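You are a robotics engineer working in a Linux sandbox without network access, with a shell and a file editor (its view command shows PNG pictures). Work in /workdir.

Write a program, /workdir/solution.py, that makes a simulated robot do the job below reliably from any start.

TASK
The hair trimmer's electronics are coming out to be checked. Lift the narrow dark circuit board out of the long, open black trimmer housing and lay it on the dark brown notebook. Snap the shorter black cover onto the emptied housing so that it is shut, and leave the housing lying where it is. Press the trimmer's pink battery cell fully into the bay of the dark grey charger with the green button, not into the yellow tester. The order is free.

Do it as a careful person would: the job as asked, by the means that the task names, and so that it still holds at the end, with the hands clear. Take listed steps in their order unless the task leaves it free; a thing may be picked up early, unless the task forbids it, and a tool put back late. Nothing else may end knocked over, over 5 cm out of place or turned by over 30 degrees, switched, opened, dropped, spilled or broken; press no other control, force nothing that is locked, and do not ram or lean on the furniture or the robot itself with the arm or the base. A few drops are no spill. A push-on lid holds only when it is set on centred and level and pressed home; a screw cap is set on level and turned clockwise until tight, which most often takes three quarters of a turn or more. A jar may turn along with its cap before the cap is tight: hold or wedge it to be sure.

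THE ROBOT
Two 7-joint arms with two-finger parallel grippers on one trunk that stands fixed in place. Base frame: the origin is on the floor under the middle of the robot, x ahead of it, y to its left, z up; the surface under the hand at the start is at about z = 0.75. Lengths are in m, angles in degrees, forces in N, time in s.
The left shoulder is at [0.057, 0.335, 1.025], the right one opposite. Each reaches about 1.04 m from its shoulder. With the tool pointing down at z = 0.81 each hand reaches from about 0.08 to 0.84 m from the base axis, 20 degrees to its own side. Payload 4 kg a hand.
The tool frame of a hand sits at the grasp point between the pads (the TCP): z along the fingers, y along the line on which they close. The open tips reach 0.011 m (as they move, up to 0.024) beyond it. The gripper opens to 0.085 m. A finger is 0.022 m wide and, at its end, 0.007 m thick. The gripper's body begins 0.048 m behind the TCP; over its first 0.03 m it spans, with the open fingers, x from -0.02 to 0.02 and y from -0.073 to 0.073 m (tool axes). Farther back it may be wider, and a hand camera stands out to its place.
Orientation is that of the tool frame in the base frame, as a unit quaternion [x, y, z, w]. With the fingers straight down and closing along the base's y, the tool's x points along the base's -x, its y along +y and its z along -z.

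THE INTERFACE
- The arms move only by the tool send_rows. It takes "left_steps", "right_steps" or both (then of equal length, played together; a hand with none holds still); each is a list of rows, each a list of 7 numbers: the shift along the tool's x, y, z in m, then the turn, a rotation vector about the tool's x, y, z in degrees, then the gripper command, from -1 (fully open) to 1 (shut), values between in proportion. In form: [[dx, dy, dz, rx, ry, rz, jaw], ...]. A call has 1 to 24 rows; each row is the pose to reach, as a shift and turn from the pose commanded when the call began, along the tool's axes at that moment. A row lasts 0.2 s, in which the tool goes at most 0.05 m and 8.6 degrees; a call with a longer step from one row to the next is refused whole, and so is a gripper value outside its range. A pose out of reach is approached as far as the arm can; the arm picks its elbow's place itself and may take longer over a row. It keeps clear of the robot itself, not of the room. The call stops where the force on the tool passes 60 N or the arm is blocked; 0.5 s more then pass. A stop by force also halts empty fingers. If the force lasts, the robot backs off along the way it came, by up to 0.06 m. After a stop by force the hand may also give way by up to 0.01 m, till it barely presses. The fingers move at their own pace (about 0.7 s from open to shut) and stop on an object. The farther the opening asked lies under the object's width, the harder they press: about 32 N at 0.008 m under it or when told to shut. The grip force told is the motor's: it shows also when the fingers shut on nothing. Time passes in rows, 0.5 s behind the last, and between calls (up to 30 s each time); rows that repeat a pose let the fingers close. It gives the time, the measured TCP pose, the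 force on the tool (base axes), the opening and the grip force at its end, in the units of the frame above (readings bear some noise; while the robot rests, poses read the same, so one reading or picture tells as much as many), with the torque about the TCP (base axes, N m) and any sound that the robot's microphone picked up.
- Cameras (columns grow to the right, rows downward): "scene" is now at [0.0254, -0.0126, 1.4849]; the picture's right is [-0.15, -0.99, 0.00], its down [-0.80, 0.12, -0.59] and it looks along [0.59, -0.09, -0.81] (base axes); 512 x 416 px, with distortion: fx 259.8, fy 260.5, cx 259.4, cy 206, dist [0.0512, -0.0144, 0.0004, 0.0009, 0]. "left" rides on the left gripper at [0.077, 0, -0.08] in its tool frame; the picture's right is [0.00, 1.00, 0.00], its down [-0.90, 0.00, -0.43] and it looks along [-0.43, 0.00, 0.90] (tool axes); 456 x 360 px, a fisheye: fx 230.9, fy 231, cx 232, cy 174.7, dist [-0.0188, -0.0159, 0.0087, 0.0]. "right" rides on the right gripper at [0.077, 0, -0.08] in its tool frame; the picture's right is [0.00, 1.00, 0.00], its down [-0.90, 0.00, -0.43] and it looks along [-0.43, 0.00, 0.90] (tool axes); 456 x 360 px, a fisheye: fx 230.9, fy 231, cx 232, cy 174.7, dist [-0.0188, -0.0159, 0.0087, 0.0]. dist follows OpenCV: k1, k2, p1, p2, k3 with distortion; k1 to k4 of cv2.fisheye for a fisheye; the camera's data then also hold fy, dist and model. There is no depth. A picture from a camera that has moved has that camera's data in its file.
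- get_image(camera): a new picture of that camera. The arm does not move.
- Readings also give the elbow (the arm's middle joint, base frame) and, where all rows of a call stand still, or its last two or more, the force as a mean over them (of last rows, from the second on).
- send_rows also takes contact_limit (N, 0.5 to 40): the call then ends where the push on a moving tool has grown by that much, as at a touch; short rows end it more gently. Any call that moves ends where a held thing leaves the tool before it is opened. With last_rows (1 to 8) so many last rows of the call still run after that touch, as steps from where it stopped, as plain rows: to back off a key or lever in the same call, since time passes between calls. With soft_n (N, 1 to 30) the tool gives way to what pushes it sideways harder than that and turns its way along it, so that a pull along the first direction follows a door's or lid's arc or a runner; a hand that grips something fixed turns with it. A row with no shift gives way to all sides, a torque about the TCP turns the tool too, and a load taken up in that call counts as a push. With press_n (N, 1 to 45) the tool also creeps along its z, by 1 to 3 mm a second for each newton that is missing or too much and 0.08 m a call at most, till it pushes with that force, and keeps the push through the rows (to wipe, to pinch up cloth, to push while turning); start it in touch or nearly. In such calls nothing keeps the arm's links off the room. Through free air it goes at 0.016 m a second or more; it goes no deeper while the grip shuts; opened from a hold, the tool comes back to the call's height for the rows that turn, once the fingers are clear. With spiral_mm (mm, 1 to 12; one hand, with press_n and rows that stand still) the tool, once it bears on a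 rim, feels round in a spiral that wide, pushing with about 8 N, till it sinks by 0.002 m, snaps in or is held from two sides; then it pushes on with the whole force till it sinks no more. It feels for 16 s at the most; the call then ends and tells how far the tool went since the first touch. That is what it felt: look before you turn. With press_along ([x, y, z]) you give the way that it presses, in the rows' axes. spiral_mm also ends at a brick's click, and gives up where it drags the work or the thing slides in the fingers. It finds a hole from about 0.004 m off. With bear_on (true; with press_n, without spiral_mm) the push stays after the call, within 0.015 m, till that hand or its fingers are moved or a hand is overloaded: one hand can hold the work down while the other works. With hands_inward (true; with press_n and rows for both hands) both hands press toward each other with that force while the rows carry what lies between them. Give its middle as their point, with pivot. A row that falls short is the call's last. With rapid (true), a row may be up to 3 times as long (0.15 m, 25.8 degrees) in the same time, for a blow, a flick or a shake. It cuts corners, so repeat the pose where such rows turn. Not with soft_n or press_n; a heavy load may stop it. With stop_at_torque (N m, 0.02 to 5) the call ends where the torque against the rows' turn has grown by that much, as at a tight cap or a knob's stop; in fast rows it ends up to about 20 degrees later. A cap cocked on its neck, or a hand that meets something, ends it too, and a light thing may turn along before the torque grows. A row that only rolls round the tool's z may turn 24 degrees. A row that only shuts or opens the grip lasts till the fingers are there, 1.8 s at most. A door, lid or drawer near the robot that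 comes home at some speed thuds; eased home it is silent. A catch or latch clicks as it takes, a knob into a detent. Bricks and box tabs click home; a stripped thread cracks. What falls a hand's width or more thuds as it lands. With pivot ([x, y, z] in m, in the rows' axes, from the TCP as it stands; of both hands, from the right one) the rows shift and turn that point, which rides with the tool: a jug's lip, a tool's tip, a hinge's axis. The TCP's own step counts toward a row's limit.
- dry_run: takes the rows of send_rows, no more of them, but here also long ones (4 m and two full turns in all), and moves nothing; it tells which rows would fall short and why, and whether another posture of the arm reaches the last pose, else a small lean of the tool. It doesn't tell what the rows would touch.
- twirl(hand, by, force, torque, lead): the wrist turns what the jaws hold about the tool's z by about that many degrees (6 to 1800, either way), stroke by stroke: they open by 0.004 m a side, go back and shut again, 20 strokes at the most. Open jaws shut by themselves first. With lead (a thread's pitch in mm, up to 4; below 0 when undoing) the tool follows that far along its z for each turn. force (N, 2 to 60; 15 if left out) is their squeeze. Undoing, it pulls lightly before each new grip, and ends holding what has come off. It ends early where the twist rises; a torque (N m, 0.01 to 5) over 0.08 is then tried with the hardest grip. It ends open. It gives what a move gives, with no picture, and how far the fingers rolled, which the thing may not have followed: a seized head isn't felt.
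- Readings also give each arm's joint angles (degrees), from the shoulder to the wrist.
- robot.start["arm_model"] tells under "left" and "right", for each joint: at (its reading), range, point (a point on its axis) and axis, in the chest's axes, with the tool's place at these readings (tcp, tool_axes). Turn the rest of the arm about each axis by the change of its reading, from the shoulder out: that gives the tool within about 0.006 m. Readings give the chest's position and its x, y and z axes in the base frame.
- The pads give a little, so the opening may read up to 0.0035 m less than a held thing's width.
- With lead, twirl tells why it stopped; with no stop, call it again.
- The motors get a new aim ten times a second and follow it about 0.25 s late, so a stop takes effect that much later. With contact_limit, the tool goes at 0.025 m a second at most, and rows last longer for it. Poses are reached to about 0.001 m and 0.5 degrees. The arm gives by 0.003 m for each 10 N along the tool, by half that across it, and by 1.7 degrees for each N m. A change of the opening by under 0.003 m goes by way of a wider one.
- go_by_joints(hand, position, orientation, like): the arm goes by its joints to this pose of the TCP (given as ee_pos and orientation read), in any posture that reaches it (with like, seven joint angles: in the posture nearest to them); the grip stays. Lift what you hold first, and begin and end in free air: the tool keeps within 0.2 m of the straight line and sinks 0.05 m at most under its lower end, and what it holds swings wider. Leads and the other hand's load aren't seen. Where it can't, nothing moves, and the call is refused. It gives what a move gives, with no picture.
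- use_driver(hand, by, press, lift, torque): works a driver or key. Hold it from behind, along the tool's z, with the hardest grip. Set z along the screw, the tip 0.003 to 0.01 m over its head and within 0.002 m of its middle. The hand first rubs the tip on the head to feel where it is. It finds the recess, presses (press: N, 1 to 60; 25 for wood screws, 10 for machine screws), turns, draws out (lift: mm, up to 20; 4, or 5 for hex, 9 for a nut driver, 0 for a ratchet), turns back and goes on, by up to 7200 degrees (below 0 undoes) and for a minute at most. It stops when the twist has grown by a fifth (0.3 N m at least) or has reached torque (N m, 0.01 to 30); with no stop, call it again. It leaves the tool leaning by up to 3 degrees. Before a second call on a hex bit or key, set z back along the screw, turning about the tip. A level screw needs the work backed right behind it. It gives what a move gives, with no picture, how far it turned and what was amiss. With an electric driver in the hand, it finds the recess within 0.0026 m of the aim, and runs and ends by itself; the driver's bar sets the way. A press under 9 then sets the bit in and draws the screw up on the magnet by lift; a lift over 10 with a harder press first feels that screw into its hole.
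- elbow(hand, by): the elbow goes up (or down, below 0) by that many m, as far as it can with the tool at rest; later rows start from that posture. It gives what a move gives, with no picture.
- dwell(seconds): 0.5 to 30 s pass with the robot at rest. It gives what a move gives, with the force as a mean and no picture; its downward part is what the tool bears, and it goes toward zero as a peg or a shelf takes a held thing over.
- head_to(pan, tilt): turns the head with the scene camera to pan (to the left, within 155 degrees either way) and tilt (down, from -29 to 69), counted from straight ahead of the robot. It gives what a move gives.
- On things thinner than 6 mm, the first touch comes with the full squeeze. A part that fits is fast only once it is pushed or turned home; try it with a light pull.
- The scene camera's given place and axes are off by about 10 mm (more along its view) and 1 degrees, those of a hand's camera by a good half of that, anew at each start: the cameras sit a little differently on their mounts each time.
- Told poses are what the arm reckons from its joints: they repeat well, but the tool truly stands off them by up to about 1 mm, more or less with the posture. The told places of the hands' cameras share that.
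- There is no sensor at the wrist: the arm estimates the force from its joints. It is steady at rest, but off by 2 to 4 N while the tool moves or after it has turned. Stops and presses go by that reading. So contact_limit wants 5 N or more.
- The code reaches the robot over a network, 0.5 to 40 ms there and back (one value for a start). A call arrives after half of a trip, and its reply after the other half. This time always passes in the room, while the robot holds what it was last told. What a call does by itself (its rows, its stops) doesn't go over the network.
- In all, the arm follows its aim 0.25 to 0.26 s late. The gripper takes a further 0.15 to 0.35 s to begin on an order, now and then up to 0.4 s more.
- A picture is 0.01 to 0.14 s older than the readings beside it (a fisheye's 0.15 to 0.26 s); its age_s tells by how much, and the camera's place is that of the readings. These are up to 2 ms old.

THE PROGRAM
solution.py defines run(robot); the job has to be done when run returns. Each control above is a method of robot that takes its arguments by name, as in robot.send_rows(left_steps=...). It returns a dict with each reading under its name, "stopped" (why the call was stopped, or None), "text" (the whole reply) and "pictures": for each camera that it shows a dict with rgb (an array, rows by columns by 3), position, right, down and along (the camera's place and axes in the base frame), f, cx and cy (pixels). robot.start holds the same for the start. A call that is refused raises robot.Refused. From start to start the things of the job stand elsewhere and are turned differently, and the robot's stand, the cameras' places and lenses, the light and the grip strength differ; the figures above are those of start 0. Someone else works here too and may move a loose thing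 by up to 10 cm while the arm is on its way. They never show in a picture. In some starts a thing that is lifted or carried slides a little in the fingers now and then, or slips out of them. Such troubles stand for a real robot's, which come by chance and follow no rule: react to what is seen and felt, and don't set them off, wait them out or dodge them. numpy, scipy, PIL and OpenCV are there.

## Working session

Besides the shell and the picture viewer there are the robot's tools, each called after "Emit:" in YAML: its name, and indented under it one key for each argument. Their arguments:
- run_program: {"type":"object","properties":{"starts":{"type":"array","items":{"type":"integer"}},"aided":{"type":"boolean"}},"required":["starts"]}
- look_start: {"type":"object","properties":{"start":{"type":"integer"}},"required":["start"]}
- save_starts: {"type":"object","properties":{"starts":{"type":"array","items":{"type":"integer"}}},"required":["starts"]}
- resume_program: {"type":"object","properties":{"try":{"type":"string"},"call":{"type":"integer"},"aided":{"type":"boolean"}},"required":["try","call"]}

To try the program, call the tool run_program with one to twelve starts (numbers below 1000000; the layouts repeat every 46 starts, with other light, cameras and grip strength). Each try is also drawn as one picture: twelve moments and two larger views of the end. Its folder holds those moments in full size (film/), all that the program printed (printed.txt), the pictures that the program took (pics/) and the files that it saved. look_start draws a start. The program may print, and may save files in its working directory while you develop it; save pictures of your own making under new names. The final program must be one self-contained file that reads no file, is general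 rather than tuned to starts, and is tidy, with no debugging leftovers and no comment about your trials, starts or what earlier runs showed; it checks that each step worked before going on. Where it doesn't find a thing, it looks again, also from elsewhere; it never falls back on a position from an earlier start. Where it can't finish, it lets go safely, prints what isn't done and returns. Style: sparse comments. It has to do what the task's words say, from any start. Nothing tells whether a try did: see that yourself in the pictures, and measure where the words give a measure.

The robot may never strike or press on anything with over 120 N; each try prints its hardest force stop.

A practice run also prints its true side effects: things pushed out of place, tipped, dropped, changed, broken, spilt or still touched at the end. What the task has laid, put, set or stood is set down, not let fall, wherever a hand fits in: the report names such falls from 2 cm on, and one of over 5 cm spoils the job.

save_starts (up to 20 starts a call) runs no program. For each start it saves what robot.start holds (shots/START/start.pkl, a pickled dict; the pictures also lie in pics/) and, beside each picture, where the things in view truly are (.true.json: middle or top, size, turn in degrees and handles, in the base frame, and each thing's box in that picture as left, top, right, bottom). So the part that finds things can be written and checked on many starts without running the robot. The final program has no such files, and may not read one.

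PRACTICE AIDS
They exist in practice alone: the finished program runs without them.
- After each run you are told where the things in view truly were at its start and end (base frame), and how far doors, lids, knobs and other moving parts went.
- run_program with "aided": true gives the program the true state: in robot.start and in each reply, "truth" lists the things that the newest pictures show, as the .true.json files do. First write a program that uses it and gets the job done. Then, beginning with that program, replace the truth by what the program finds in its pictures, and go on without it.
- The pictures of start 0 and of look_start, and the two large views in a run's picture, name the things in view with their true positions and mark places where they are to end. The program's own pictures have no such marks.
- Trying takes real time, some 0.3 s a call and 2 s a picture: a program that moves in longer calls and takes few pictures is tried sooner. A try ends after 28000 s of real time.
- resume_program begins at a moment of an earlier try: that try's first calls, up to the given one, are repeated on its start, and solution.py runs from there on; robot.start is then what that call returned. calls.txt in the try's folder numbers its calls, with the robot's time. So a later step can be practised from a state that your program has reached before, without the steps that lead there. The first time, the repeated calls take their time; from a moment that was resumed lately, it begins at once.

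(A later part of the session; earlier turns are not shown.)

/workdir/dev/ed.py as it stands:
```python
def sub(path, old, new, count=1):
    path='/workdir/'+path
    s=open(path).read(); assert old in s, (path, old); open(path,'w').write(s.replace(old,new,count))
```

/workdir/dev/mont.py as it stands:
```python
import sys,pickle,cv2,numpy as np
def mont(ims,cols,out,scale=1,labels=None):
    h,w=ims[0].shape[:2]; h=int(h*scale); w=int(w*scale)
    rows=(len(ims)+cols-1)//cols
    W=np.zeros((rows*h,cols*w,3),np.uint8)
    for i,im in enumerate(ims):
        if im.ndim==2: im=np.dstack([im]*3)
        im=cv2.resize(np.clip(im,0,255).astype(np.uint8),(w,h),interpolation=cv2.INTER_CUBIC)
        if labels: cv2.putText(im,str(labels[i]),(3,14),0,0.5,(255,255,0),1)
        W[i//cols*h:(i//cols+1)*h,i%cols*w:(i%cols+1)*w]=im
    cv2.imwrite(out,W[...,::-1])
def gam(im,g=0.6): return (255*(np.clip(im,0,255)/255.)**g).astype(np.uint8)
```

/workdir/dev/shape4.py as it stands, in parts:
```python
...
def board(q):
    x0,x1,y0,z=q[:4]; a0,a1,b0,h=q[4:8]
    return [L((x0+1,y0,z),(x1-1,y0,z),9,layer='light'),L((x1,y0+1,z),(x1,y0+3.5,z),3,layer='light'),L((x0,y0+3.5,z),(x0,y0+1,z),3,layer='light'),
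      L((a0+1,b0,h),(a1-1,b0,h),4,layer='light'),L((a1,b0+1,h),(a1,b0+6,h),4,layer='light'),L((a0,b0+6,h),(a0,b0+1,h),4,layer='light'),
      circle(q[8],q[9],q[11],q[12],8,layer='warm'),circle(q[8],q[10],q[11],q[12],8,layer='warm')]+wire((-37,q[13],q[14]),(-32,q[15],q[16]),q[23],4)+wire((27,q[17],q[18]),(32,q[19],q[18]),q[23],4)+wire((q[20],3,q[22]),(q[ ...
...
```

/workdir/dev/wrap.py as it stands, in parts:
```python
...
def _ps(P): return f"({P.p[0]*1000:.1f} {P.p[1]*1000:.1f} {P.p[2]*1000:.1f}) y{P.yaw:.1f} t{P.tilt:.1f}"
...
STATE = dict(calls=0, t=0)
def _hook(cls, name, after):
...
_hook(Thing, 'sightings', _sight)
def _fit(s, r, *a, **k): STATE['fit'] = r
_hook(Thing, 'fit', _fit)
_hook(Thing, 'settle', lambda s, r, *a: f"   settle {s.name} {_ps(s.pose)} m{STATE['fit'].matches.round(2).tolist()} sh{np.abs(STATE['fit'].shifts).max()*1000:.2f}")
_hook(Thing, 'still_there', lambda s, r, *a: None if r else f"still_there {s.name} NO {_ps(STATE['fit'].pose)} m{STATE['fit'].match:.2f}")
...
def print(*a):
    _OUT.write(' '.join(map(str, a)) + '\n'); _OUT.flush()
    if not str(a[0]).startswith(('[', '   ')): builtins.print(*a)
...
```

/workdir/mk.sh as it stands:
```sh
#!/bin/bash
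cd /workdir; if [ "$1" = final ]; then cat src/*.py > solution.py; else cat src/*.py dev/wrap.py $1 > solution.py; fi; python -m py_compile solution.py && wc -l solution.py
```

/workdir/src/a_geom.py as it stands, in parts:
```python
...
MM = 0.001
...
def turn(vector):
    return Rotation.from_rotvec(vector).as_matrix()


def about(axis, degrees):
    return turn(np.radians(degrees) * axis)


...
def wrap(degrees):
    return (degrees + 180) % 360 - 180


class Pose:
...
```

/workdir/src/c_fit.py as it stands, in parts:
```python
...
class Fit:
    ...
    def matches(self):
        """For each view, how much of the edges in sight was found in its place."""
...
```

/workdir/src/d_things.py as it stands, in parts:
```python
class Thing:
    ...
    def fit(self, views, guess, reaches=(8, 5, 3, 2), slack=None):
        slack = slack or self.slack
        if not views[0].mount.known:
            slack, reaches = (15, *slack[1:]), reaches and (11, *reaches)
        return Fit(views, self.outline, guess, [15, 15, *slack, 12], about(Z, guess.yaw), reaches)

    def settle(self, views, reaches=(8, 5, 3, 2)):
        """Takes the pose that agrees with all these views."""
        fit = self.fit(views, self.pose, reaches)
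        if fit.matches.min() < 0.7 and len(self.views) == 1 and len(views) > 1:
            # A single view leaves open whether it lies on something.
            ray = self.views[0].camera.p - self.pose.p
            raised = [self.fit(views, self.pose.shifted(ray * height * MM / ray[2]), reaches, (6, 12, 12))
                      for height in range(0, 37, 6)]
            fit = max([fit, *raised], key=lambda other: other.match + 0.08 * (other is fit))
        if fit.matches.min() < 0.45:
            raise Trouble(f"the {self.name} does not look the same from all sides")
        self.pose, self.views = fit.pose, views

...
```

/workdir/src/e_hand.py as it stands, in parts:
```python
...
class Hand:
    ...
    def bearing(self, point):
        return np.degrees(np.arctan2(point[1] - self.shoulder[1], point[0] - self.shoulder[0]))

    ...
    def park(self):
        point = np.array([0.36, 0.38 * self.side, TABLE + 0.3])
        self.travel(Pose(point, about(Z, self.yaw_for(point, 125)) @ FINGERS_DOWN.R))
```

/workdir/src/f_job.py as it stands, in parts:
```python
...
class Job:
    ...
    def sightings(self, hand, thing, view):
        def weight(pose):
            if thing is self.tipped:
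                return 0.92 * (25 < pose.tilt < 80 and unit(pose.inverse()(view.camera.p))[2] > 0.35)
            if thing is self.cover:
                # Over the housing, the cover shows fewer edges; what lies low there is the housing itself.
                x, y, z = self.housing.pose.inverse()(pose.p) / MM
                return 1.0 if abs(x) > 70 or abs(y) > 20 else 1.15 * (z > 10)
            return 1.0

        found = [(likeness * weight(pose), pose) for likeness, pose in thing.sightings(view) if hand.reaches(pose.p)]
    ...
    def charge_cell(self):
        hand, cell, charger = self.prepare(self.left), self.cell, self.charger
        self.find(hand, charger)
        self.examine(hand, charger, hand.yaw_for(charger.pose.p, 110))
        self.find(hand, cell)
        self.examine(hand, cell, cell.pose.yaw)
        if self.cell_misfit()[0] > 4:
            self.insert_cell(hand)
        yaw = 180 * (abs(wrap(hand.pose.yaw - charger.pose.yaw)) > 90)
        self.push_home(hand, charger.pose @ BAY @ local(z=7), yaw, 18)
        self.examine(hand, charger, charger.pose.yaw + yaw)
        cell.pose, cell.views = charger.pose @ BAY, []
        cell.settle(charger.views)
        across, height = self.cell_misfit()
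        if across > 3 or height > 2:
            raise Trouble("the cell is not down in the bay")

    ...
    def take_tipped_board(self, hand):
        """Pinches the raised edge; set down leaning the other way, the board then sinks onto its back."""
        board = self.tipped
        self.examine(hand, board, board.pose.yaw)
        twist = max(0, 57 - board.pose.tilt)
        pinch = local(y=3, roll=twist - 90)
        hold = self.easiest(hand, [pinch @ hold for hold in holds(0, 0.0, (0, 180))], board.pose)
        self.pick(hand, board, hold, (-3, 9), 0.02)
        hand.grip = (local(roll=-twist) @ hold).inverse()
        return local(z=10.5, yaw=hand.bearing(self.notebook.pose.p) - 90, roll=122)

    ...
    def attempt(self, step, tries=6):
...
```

View /workdir/runs/025_start57/pics/000_left.png

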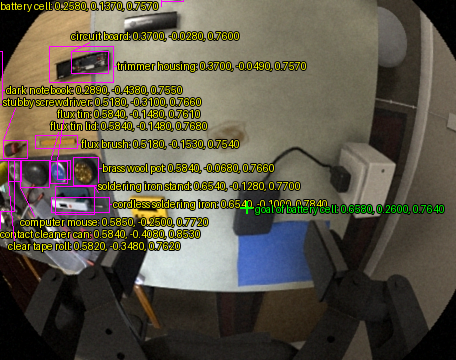

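```bash
cd /workdir/dev && python - <<'E'
from lib import *
ims=[]
for s in (5,11,39):
    for c in('scene','left'):
        im=cv2.imread(f'../shots/{s}/pics/000_{c}.png')[...,::-1]
        if c=='scene': im=im[40:220,0:228]
        ims.append(cv2.resize(gam(im,0.7),(456,360),interpolation=cv2.INTER_CUBIC))
mont([ims[i] for i in (0,2,4,1,3,5)],3,'a.png',1,['5','11','39']*2)
E
```

```text
(no output)
```

View /workdir/dev/a.png

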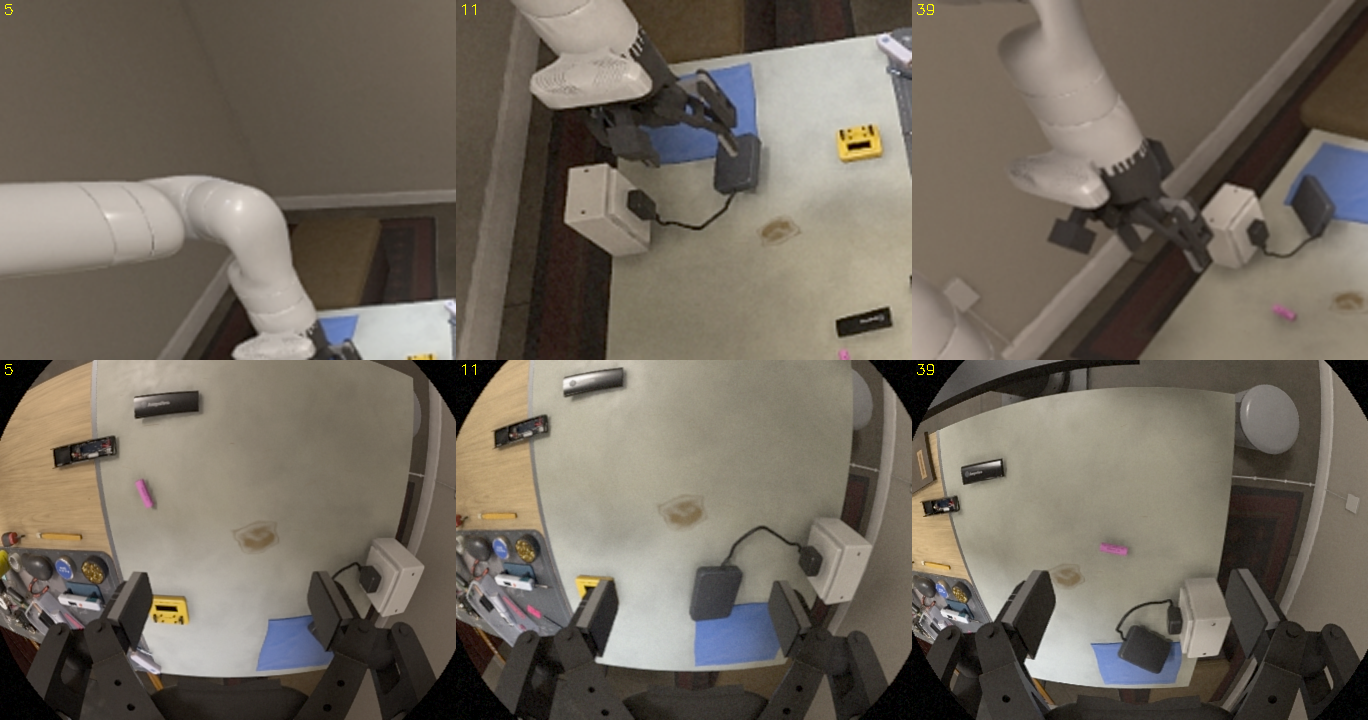

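```bash
cd /workdir && python - <<'E'
import sys; sys.path.insert(0,'dev')
from ed import sub
sub('src/d_things.py','if fit.matches.min() < 0.7 and len(self.views) == 1 and len(views) > 1:','if self.carry and fit.matches.min() < 0.7 and len(self.views) == 1 and len(views) > 1:')
sub('src/f_job.py','''                return 1.0 if abs(x) > 70 or abs(y) > 20 else 1.15 * (z > 10)
            return 1.0
''','''                return 1.0 if abs(x) > 70 or abs(y) > 20 else 1.15 * (z > 10)
            return 1.18 if thing is self.board else 1.0
''')
sub('src/f_job.py','if across > 3 or height > 2:','if across > 3 or height > 2.8:')
sub('dev/wrap.py','''_hook(Thing, 'settle', lambda s, r, *a: f"   settle {s.name} {_ps(s.pose)} m{STATE['fit'].matches.round(2).tolist()} sh{np.abs(STATE['fit'].shifts).max()*1000:.2f}")''',
'''def _settled(s, r, *a):
    f = [f for f in STATE['fits'] if f.pose is s.pose][-1]
    return f"   settle {s.name} {_ps(s.pose)} m{f.matches.round(2).tolist()} sh{np.abs(f.shifts).max()*1000:.2f}"
_hook(Thing, 'settle', _settled)''')
sub('dev/wrap.py',"def _fit(s, r, *a, **k): STATE['fit'] = r","def _fit(s, r, *a, **k): STATE['fit'] = r; STATE['fits'] = STATE.get('fits', [])[-12:] + [r]")
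E
cat > dev/x4.py <<'E'
def _run(robot):
    job = Job(robot); h = job.right
    h.mount.offset = Pose(np.array([3.0, -4.1, 0.4]) * MM, turn(np.radians([-1.1, -0.2, 0.2]))); h.mount.known = True
    job.housing.pose = Pose([0.37, -0.049, 0.75], about(Z, 90))
    job.board.pose = Pose([0.418, -0.22, 0.752]); job.notebook.pose = Pose([0.407, -0.339, 0.75], about(Z, 12))
    print(job.attempt(job.lay_board, 3))
    job.right.park()
E
./mk.sh dev/x4.py
```

```text
1051 solution.py
```

Emit:
resume_program:
  try: "runs/018_start3"
  call: 55

```text
start 3: the program ran to its end; ended at 281 s after 132 calls; force stops 0; side effects: board tipped; board is still touched; picture: runs/026_start3/film.png
truly, at the start (base frame, m): circuit board middle [0.37, -0.028, 0.76], turned 90.0 degrees; dark notebook middle [0.407, -0.339, 0.755], turned -168.0 degrees; trimmer housing middle [0.37, -0.049, 0.757], turned 90.0 degrees; battery cell middle [0.453, -0.139, 0.757], turned 54.0 degrees; cell charger bay top [0.608, 0.273, 0.774], turned -19.0 degrees; contact cleaner nozzle middle [0.584, -0.416, 0.964], slid to -0.0 (shut 0.0, open 0.003); contact cleaner can middle [0.584, -0.408, 0.853], turned 90.0 degrees; stubby screwdriver middle [0.518, -0.31, 0.766], turned 95.0 degrees; computer mouse middle [0.585, -0.25, 0.772], turned 174.0 degrees; notebook cover middle [0.407, -0.339, 0.761], turned to -0.0 degrees (shut 0.0, open 178.0); flux tin lid middle [0.584, -0.148, 0.768], turned 90.0 degrees; flux brush middle [0.518, -0.153, 0.754], turned -92.0 degrees; clear tape roll middle [0.582, -0.348, 0.762], turned 90.0 degrees; trimmer cover middle [0.32, 0.101, 0.758], turned 90.0 degrees; flux tin middle [0.584, -0.148, 0.761], turned 90.0 degrees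; trimmer power button middle [0.319, 0.072, 0.761], slid to -0.0 (shut 0.0, open 0.001)
truly, at the end (base frame, m): circuit board middle [0.365, -0.377, 1.028], turned 135.0 degrees; dark notebook middle [0.407, -0.339, 0.755], turned -168.0 degrees; trimmer housing middle [0.371, -0.049, 0.757], turned 91.0 degrees; battery cell middle [0.453, -0.139, 0.757], turned 54.0 degrees; cell charger bay top [0.608, 0.273, 0.774], turned -19.0 degrees; contact cleaner nozzle middle [0.584, -0.416, 0.964], slid to -0.0 (shut 0.0, open 0.003); notebook cover middle [0.407, -0.339, 0.761], turned to -0.0 degrees (shut 0.0, open 178.0); contact cleaner can middle [0.584, -0.408, 0.853], turned 90.0 degrees; cell charger plug middle [0.575, 0.427, 0.806], turned 0.0 degrees; stubby screwdriver middle [0.518, -0.31, 0.766], turned 95.0 degrees; cell charger cord middle [0.537, 0.35, 0.758]; clear tape roll middle [0.582, -0.348, 0.762], turned 90.0 degrees; computer mouse middle [0.585, -0.25, 0.772], turned 174.0 degrees; cell charger middle [0.602, 0.257, 0.768], turned -19.0 degrees; stiff cleaning brush middle [0.522, -0.582, 0.754], turned 93.0 degrees; trimmer cover middle [0.32, 0.101, 0.758], turned 90.0 degrees
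truly, parts that move: contact cleaner nozzle slides from 0 (shut) to 3 (open) mm: -0 at the start, -0 to -0 on the way, -0 at the end; notebook cover turns from 0 (shut) to 178 (open) degrees: -0 at the start, -0 to -0 on the way, -0 at the end; trimmer power button slides from 0 (shut) to 1 (open) mm: -0 at the start, -0 to -0 on the way, -0 at the end; combination pliers handle turns from 0 (shut) to 28 (open) degrees: 0 at the start, 0 to 0 on the way, 0 at the end; motor spring clip slides from -1 (shut) to 1 (open) mm: -0.6 at the start, -0.6 to -0.6 on the way, -0.6 at the end; circuit board spring contact slides from -1 (shut) to 2 (open) mm: -0.6 at the start, -0.6 to -0.6 on the way, -0.6 at the end; soldering iron button slides from 0 (shut) to 1 (open) mm: -0 at the start, -0 to -0 on the way, -0 at the end
Trying again: the right hand does not get there.
Trying again: the right hand does not get there.
Trying again: the right hand does not get there.
False
```

```bash
cd /workdir && cut -c1-330 runs/026_start3/log.txt | head -40
```

```text
[7 v0] confirm notebook True from (407.0 -339.0 750.0) y12.0 t0.0 -> (406.4 -338.6 751.4) y12.1 t0.0 [0.98, 0.98, 0.98]
[11 v1] confirm board False from (418.0 -220.0 752.0) y0.0 t0.0 ->  [0.28, 0.28, 0.26]
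[14 v2] confirm tipped board True from (418.0 -220.0 752.0) y0.0 t0.0 -> (418.4 -198.6 757.0) y-130.0 t39.6 [0.97, 0.8, 0.22]
[26 v4]    settle tipped board (417.2 -199.4 759.5) y-129.5 t39.6 m[0.95, 0.75] sh0.46
[31 v5]    settle tipped board (417.1 -199.5 759.4) y-129.7 t39.6 m[0.95, 0.74, 0.63] sh0.57
[35 v5] pick tipped board w0.0072 j7 55.9
[37 v5]    right stopped=None ['right hand out of reach, approached as far as the arm can: row 13 (row 13: joint 4 at its end (1 is at the shoulder); short by 0.006 m and 3.0 degrees'] at (399.4 -315.4 808.2) y-97.7 t20.2 j7 64.4
[38 v5]    right stopped=None ['right hand out of reach, approached as far as the arm can: row 1 (row 1: joint 4 at its end (1 is at the shoulder); short by 0.008 m and 4.0 degrees)'] at (399.9 -316.3 808.4) y-97.7 t20.7 j7 75.5
[39 v5]    right stopped=None ['right hand out of reach, approached as far as the arm can: row 1 (row 1: joint 4 at its end (1 is at the shoulder); short by 0.007 m and 4.0 degrees)'] at (399.8 -316.4 808.5) y-97.2 t20.7 j7 85.5
Trying again: the right hand does not get there.
[42 v5]    right stopped=stopped in row 7 (right hand): the force on the tool changed by as much as was asked; the commanded pose now lies on the row's line, as far along as the tool got [] at (429.2 -209.3 783.5) y-130.3 t32.8 j7 71.1
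[44 v5] lay_down goal (429.1 -209.1 781.5) y-130.2 t33.0
[50 v6] confirm notebook True from (406.4 -338.6 751.4) y12.1 t0.0 -> (406.3 -338.6 751.1) y12.1 t0.1 [0.97, 0.97, 0.97]
[54 v7] confirm board False from (417.3 -199.7 761.4) y-129.7 t57.2 ->  [0.3, 0.16, 0.16]
[57 v8] confirm tipped board True from (417.3 -199.7 761.4) y-129.7 t57.2 -> (419.3 -201.1 756.8) y-132.0 t39.1 [0.98, 0.97, 0.78]
[69 v10]    settle tipped board (418.1 -201.8 759.2) y-131.8 t39.5 m[0.92, 0.9] sh0.36
[74 v11]    settle tipped board (418.1 -201.6 759.5) y-131.9 t39.3 m[0.92, 0.9, 0.58] sh0.44
[78 v11] pick tipped board w0.0072 j7 71.1
[80 v11]    right stopped=None ['right hand out of reach, approached as far as the arm can: row 14 (row 14: joint 4 at its end (1 is at the shoulder); short by 0.006 m and 4.0 degrees'] at (398.6 -316.7 808.5) y-97.6 t20.8 j7 95.2
[81 v11]    right stopped=None ['right hand out of reach, approached as far as the arm can: row 1 (row 1: joint 4 at its end (1 is at the shoulder); short by 0.007 m and 4.0 degrees)'] at (399.9 -317.0 808.9) y-97.7 t20.8 j7 99.9
[82 v11]    right stopped=None ['right hand out of reach, approached as far as the arm can: row 1 (row 1: joint 4 at its end (1 is at the shoulder); short by 0.007 m and 4.0 degrees)'] at (399.6 -318.0 808.7) y-97.6 t20.8 j7 104.2
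Trying again: the right hand does not get there.
[85 v11]    right stopped=stopped in row 7 (right hand): the force on the tool changed by as much as was asked; the commanded pose now lies on the row's line, as far along as the tool got [] at (429.8 -211.3 782.9) y-132.0 t33.0 j7 79.4
[87 v11] lay_down goal (429.6 -211.9 781.5) y-132.1 t33.2
[93 v12] confirm notebook True from (406.3 -338.6 751.1) y12.1 t0.1 -> (406.2 -338.7 751.4) y12.1 t0.1 [0.98, 0.98, 0.98]
[102 v14] confirm board False from (418.3 -201.0 760.8) y-131.9 t57.0 ->  [0.34, 0.25, 0.24]
[107 v15] confirm tipped board True from (418.3 -201.0 760.8) y-131.9 t57.0 -> (420.5 -201.7 756.3) y-133.9 t38.9 [0.97, 0.97, 0.77]
[119 v17]    settle tipped board (419.6 -201.8 759.3) y-133.5 t39.7 m[0.93, 0.89] sh0.60
[124 v18]    settle tipped board (419.6 -201.8 759.5) y-133.7 t39.6 m[0.93, 0.89, 0.54] sh0.63
[128 v18] pick tipped board w0.0072 j7 77.1
[130 v18]    right stopped=None ['right hand out of reach, approached as far as the arm can: row 14 (row 14: joint 4 at its end (1 is at the shoulder); short by 0.006 m and 3.0 degrees'] at (399.4 -318.0 808.4) y-97.7 t21.1 j7 121.1
[131 v18]    right stopped=None ['right hand out of reach, approached as far as the arm can: row 1 (row 1: joint 4 at its end (1 is at the shoulder); short by 0.007 m and 4.0 degrees)'] at (399.8 -317.9 808.6) y-97.7 t21.1 j7 125.9
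[132 v18]    right stopped=None ['right hand out of reach, approached as far as the arm can: row 1 (row 1: joint 4 at its end (1 is at the shoulder); short by 0.007 m and 4.0 degrees)'] at (399.8 -318.8 808.4) y-97.7 t21.1 j7 131.4
Trying again: the right hand does not get there.
False
```

```bash
cd /workdir && python - <<'E'
import sys; sys.path.insert(0,'dev')
from ed import sub
sub('src/f_job.py','yaw=hand.bearing(self.notebook.pose.p) - 90, roll=122','yaw=hand.bearing(self.notebook.pose.p) + 155, roll=122')
sub('dev/x4.py','job.right.park()','job.attempt(job.right.park)')
E
./mk.sh dev/x4.py
```

```text
1051 solution.py
```

Emit:
resume_program:
  try: "runs/018_start3"
  call: 55

```text
start 3: the program ran to its end; ended at 163 s after 52 calls; force stops 0; side effects: none; picture: runs/027_start3/film.png
truly, at the start (base frame, m): circuit board middle [0.37, -0.028, 0.76], turned 90.0 degrees; dark notebook middle [0.407, -0.339, 0.755], turned -168.0 degrees; trimmer housing middle [0.37, -0.049, 0.757], turned 90.0 degrees; battery cell middle [0.453, -0.139, 0.757], turned 54.0 degrees; cell charger bay top [0.608, 0.273, 0.774], turned -19.0 degrees; contact cleaner nozzle middle [0.584, -0.416, 0.964], slid to -0.0 (shut 0.0, open 0.003); contact cleaner can middle [0.584, -0.408, 0.853], turned 90.0 degrees; stubby screwdriver middle [0.518, -0.31, 0.766], turned 95.0 degrees; computer mouse middle [0.585, -0.25, 0.772], turned 174.0 degrees; notebook cover middle [0.407, -0.339, 0.761], turned to -0.0 degrees (shut 0.0, open 178.0); flux tin lid middle [0.584, -0.148, 0.768], turned 90.0 degrees; flux brush middle [0.518, -0.153, 0.754], turned -92.0 degrees; clear tape roll middle [0.582, -0.348, 0.762], turned 90.0 degrees;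 trimmer cover middle [0.32, 0.101, 0.758], turned 90.0 degrees; flux tin middle [0.584, -0.148, 0.761], turned 90.0 degrees; trimmer power button middle [0.319, 0.072, 0.761], slid to -0.0 (shut 0.0, open 0.001)
truly, at the end (base frame, m): circuit board middle [0.403, -0.34, 0.77], turned -27.0 degrees; dark notebook middle [0.407, -0.339, 0.755], turned -168.0 degrees; trimmer housing middle [0.371, -0.049, 0.757], turned 91.0 degrees; battery cell middle [0.453, -0.139, 0.757], turned 54.0 degrees; cell charger bay top [0.608, 0.273, 0.774], turned -19.0 degrees; contact cleaner nozzle middle [0.584, -0.416, 0.964], slid to -0.0 (shut 0.0, open 0.003); notebook cover middle [0.407, -0.339, 0.761], turned to -0.0 degrees (shut 0.0, open 178.0); contact cleaner can middle [0.584, -0.408, 0.853], turned 90.0 degrees; cell charger plug middle [0.575, 0.427, 0.806], turned 0.0 degrees; stubby screwdriver middle [0.518, -0.31, 0.766], turned 95.0 degrees; cell charger cord middle [0.537, 0.35, 0.758]; clear tape roll middle [0.582, -0.348, 0.762], turned 90.0 degrees; computer mouse middle [0.585, -0.25, 0.772], turned 174.0 degrees; stiff cleaning brush middle [0.522, -0.582, 0.754], turned 93.0 degrees; cell charger middle [0.602, 0.257, 0.768], turned -19.0 degrees; trimmer cover middle [0.32, 0.101, 0.758], turned 90.0 degrees
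truly, parts that move: contact cleaner nozzle slides from 0 (shut) to 3 (open) mm: -0 at the start, -0 to -0 on the way, -0 at the end; notebook cover turns from 0 (shut) to 178 (open) degrees: -0 at the start, -0 to -0 on the way, -0 at the end; trimmer power button slides from 0 (shut) to 1 (open) mm: -0 at the start, -0 to -0 on the way, -0 at the end; motor spring clip slides from -1 (shut) to 1 (open) mm: -0.6 at the start, -0.6 to -0.6 on the way, -0.6 at the end; combination pliers handle turns from 0 (shut) to 28 (open) degrees: 0 at the start, 0 to 0 on the way, 0 at the end; soldering iron button slides from 0 (shut) to 1 (open) mm: -0 at the start, -0 to -0 on the way, -0 at the end
True
```

```bash
cd /workdir; cut -c1-300 runs/027_start3/log.txt | head -40
```

```text
[7 v0] confirm notebook True from (407.0 -339.0 750.0) y12.0 t0.0 -> (406.4 -338.6 751.3) y12.1 t0.0 [0.98, 0.98, 0.98]
[11 v1] confirm board False from (418.0 -220.0 752.0) y0.0 t0.0 ->  [0.28, 0.25, 0.21]
[14 v2] confirm tipped board True from (418.0 -220.0 752.0) y0.0 t0.0 -> (418.4 -198.8 756.9) y-130.0 t39.4 [0.98, 0.8, 0.27]
[26 v4]    settle tipped board (417.6 -199.3 759.9) y-129.5 t40.1 m[0.93, 0.7] sh0.27
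[31 v5]    settle tipped board (417.3 -199.6 759.9) y-129.9 t39.6 m[0.93, 0.75, 0.6] sh0.56
[35 v5] pick tipped board w0.0072 j7 56.2
[41 v6]    grip tipped board (0.0 -0.9 26.9) r[90.0, 0.0, 0.0] m0.00 w0.0072
[41 v6]    settle notebook (406.5 -338.7 751.5) y12.1 t0.0 m[0.98, 1.0] sh0.19
[42 v6]    right stopped=stopped in row 9 (right hand): the force on the tool changed by as much as was asked; the commanded pose now lies on the row's line, as far along as the tool got [] at (411.7 -326.9 786.6) y154.0 t31.8 j7 -33.0
[44 v6] lay_down goal (412.3 -326.5 796.3) y154.4 t32.0
[49 v7] confirm notebook True from (406.5 -338.7 751.5) y12.1 t0.0 -> (406.7 -338.4 751.2) y12.1 t0.0 [0.99, 0.99, 0.99]
[52 v8] confirm board True from (405.8 -339.0 763.3) y-25.9 t58.2 -> (405.8 -341.0 760.8) y-26.6 t1.3 [0.89, 0.36, 0.29]
True
```

```bash
cd /workdir && ./mk.sh && mkdir -p keep && cp -r src keep/src_027
```

```text
1044 solution.py
```

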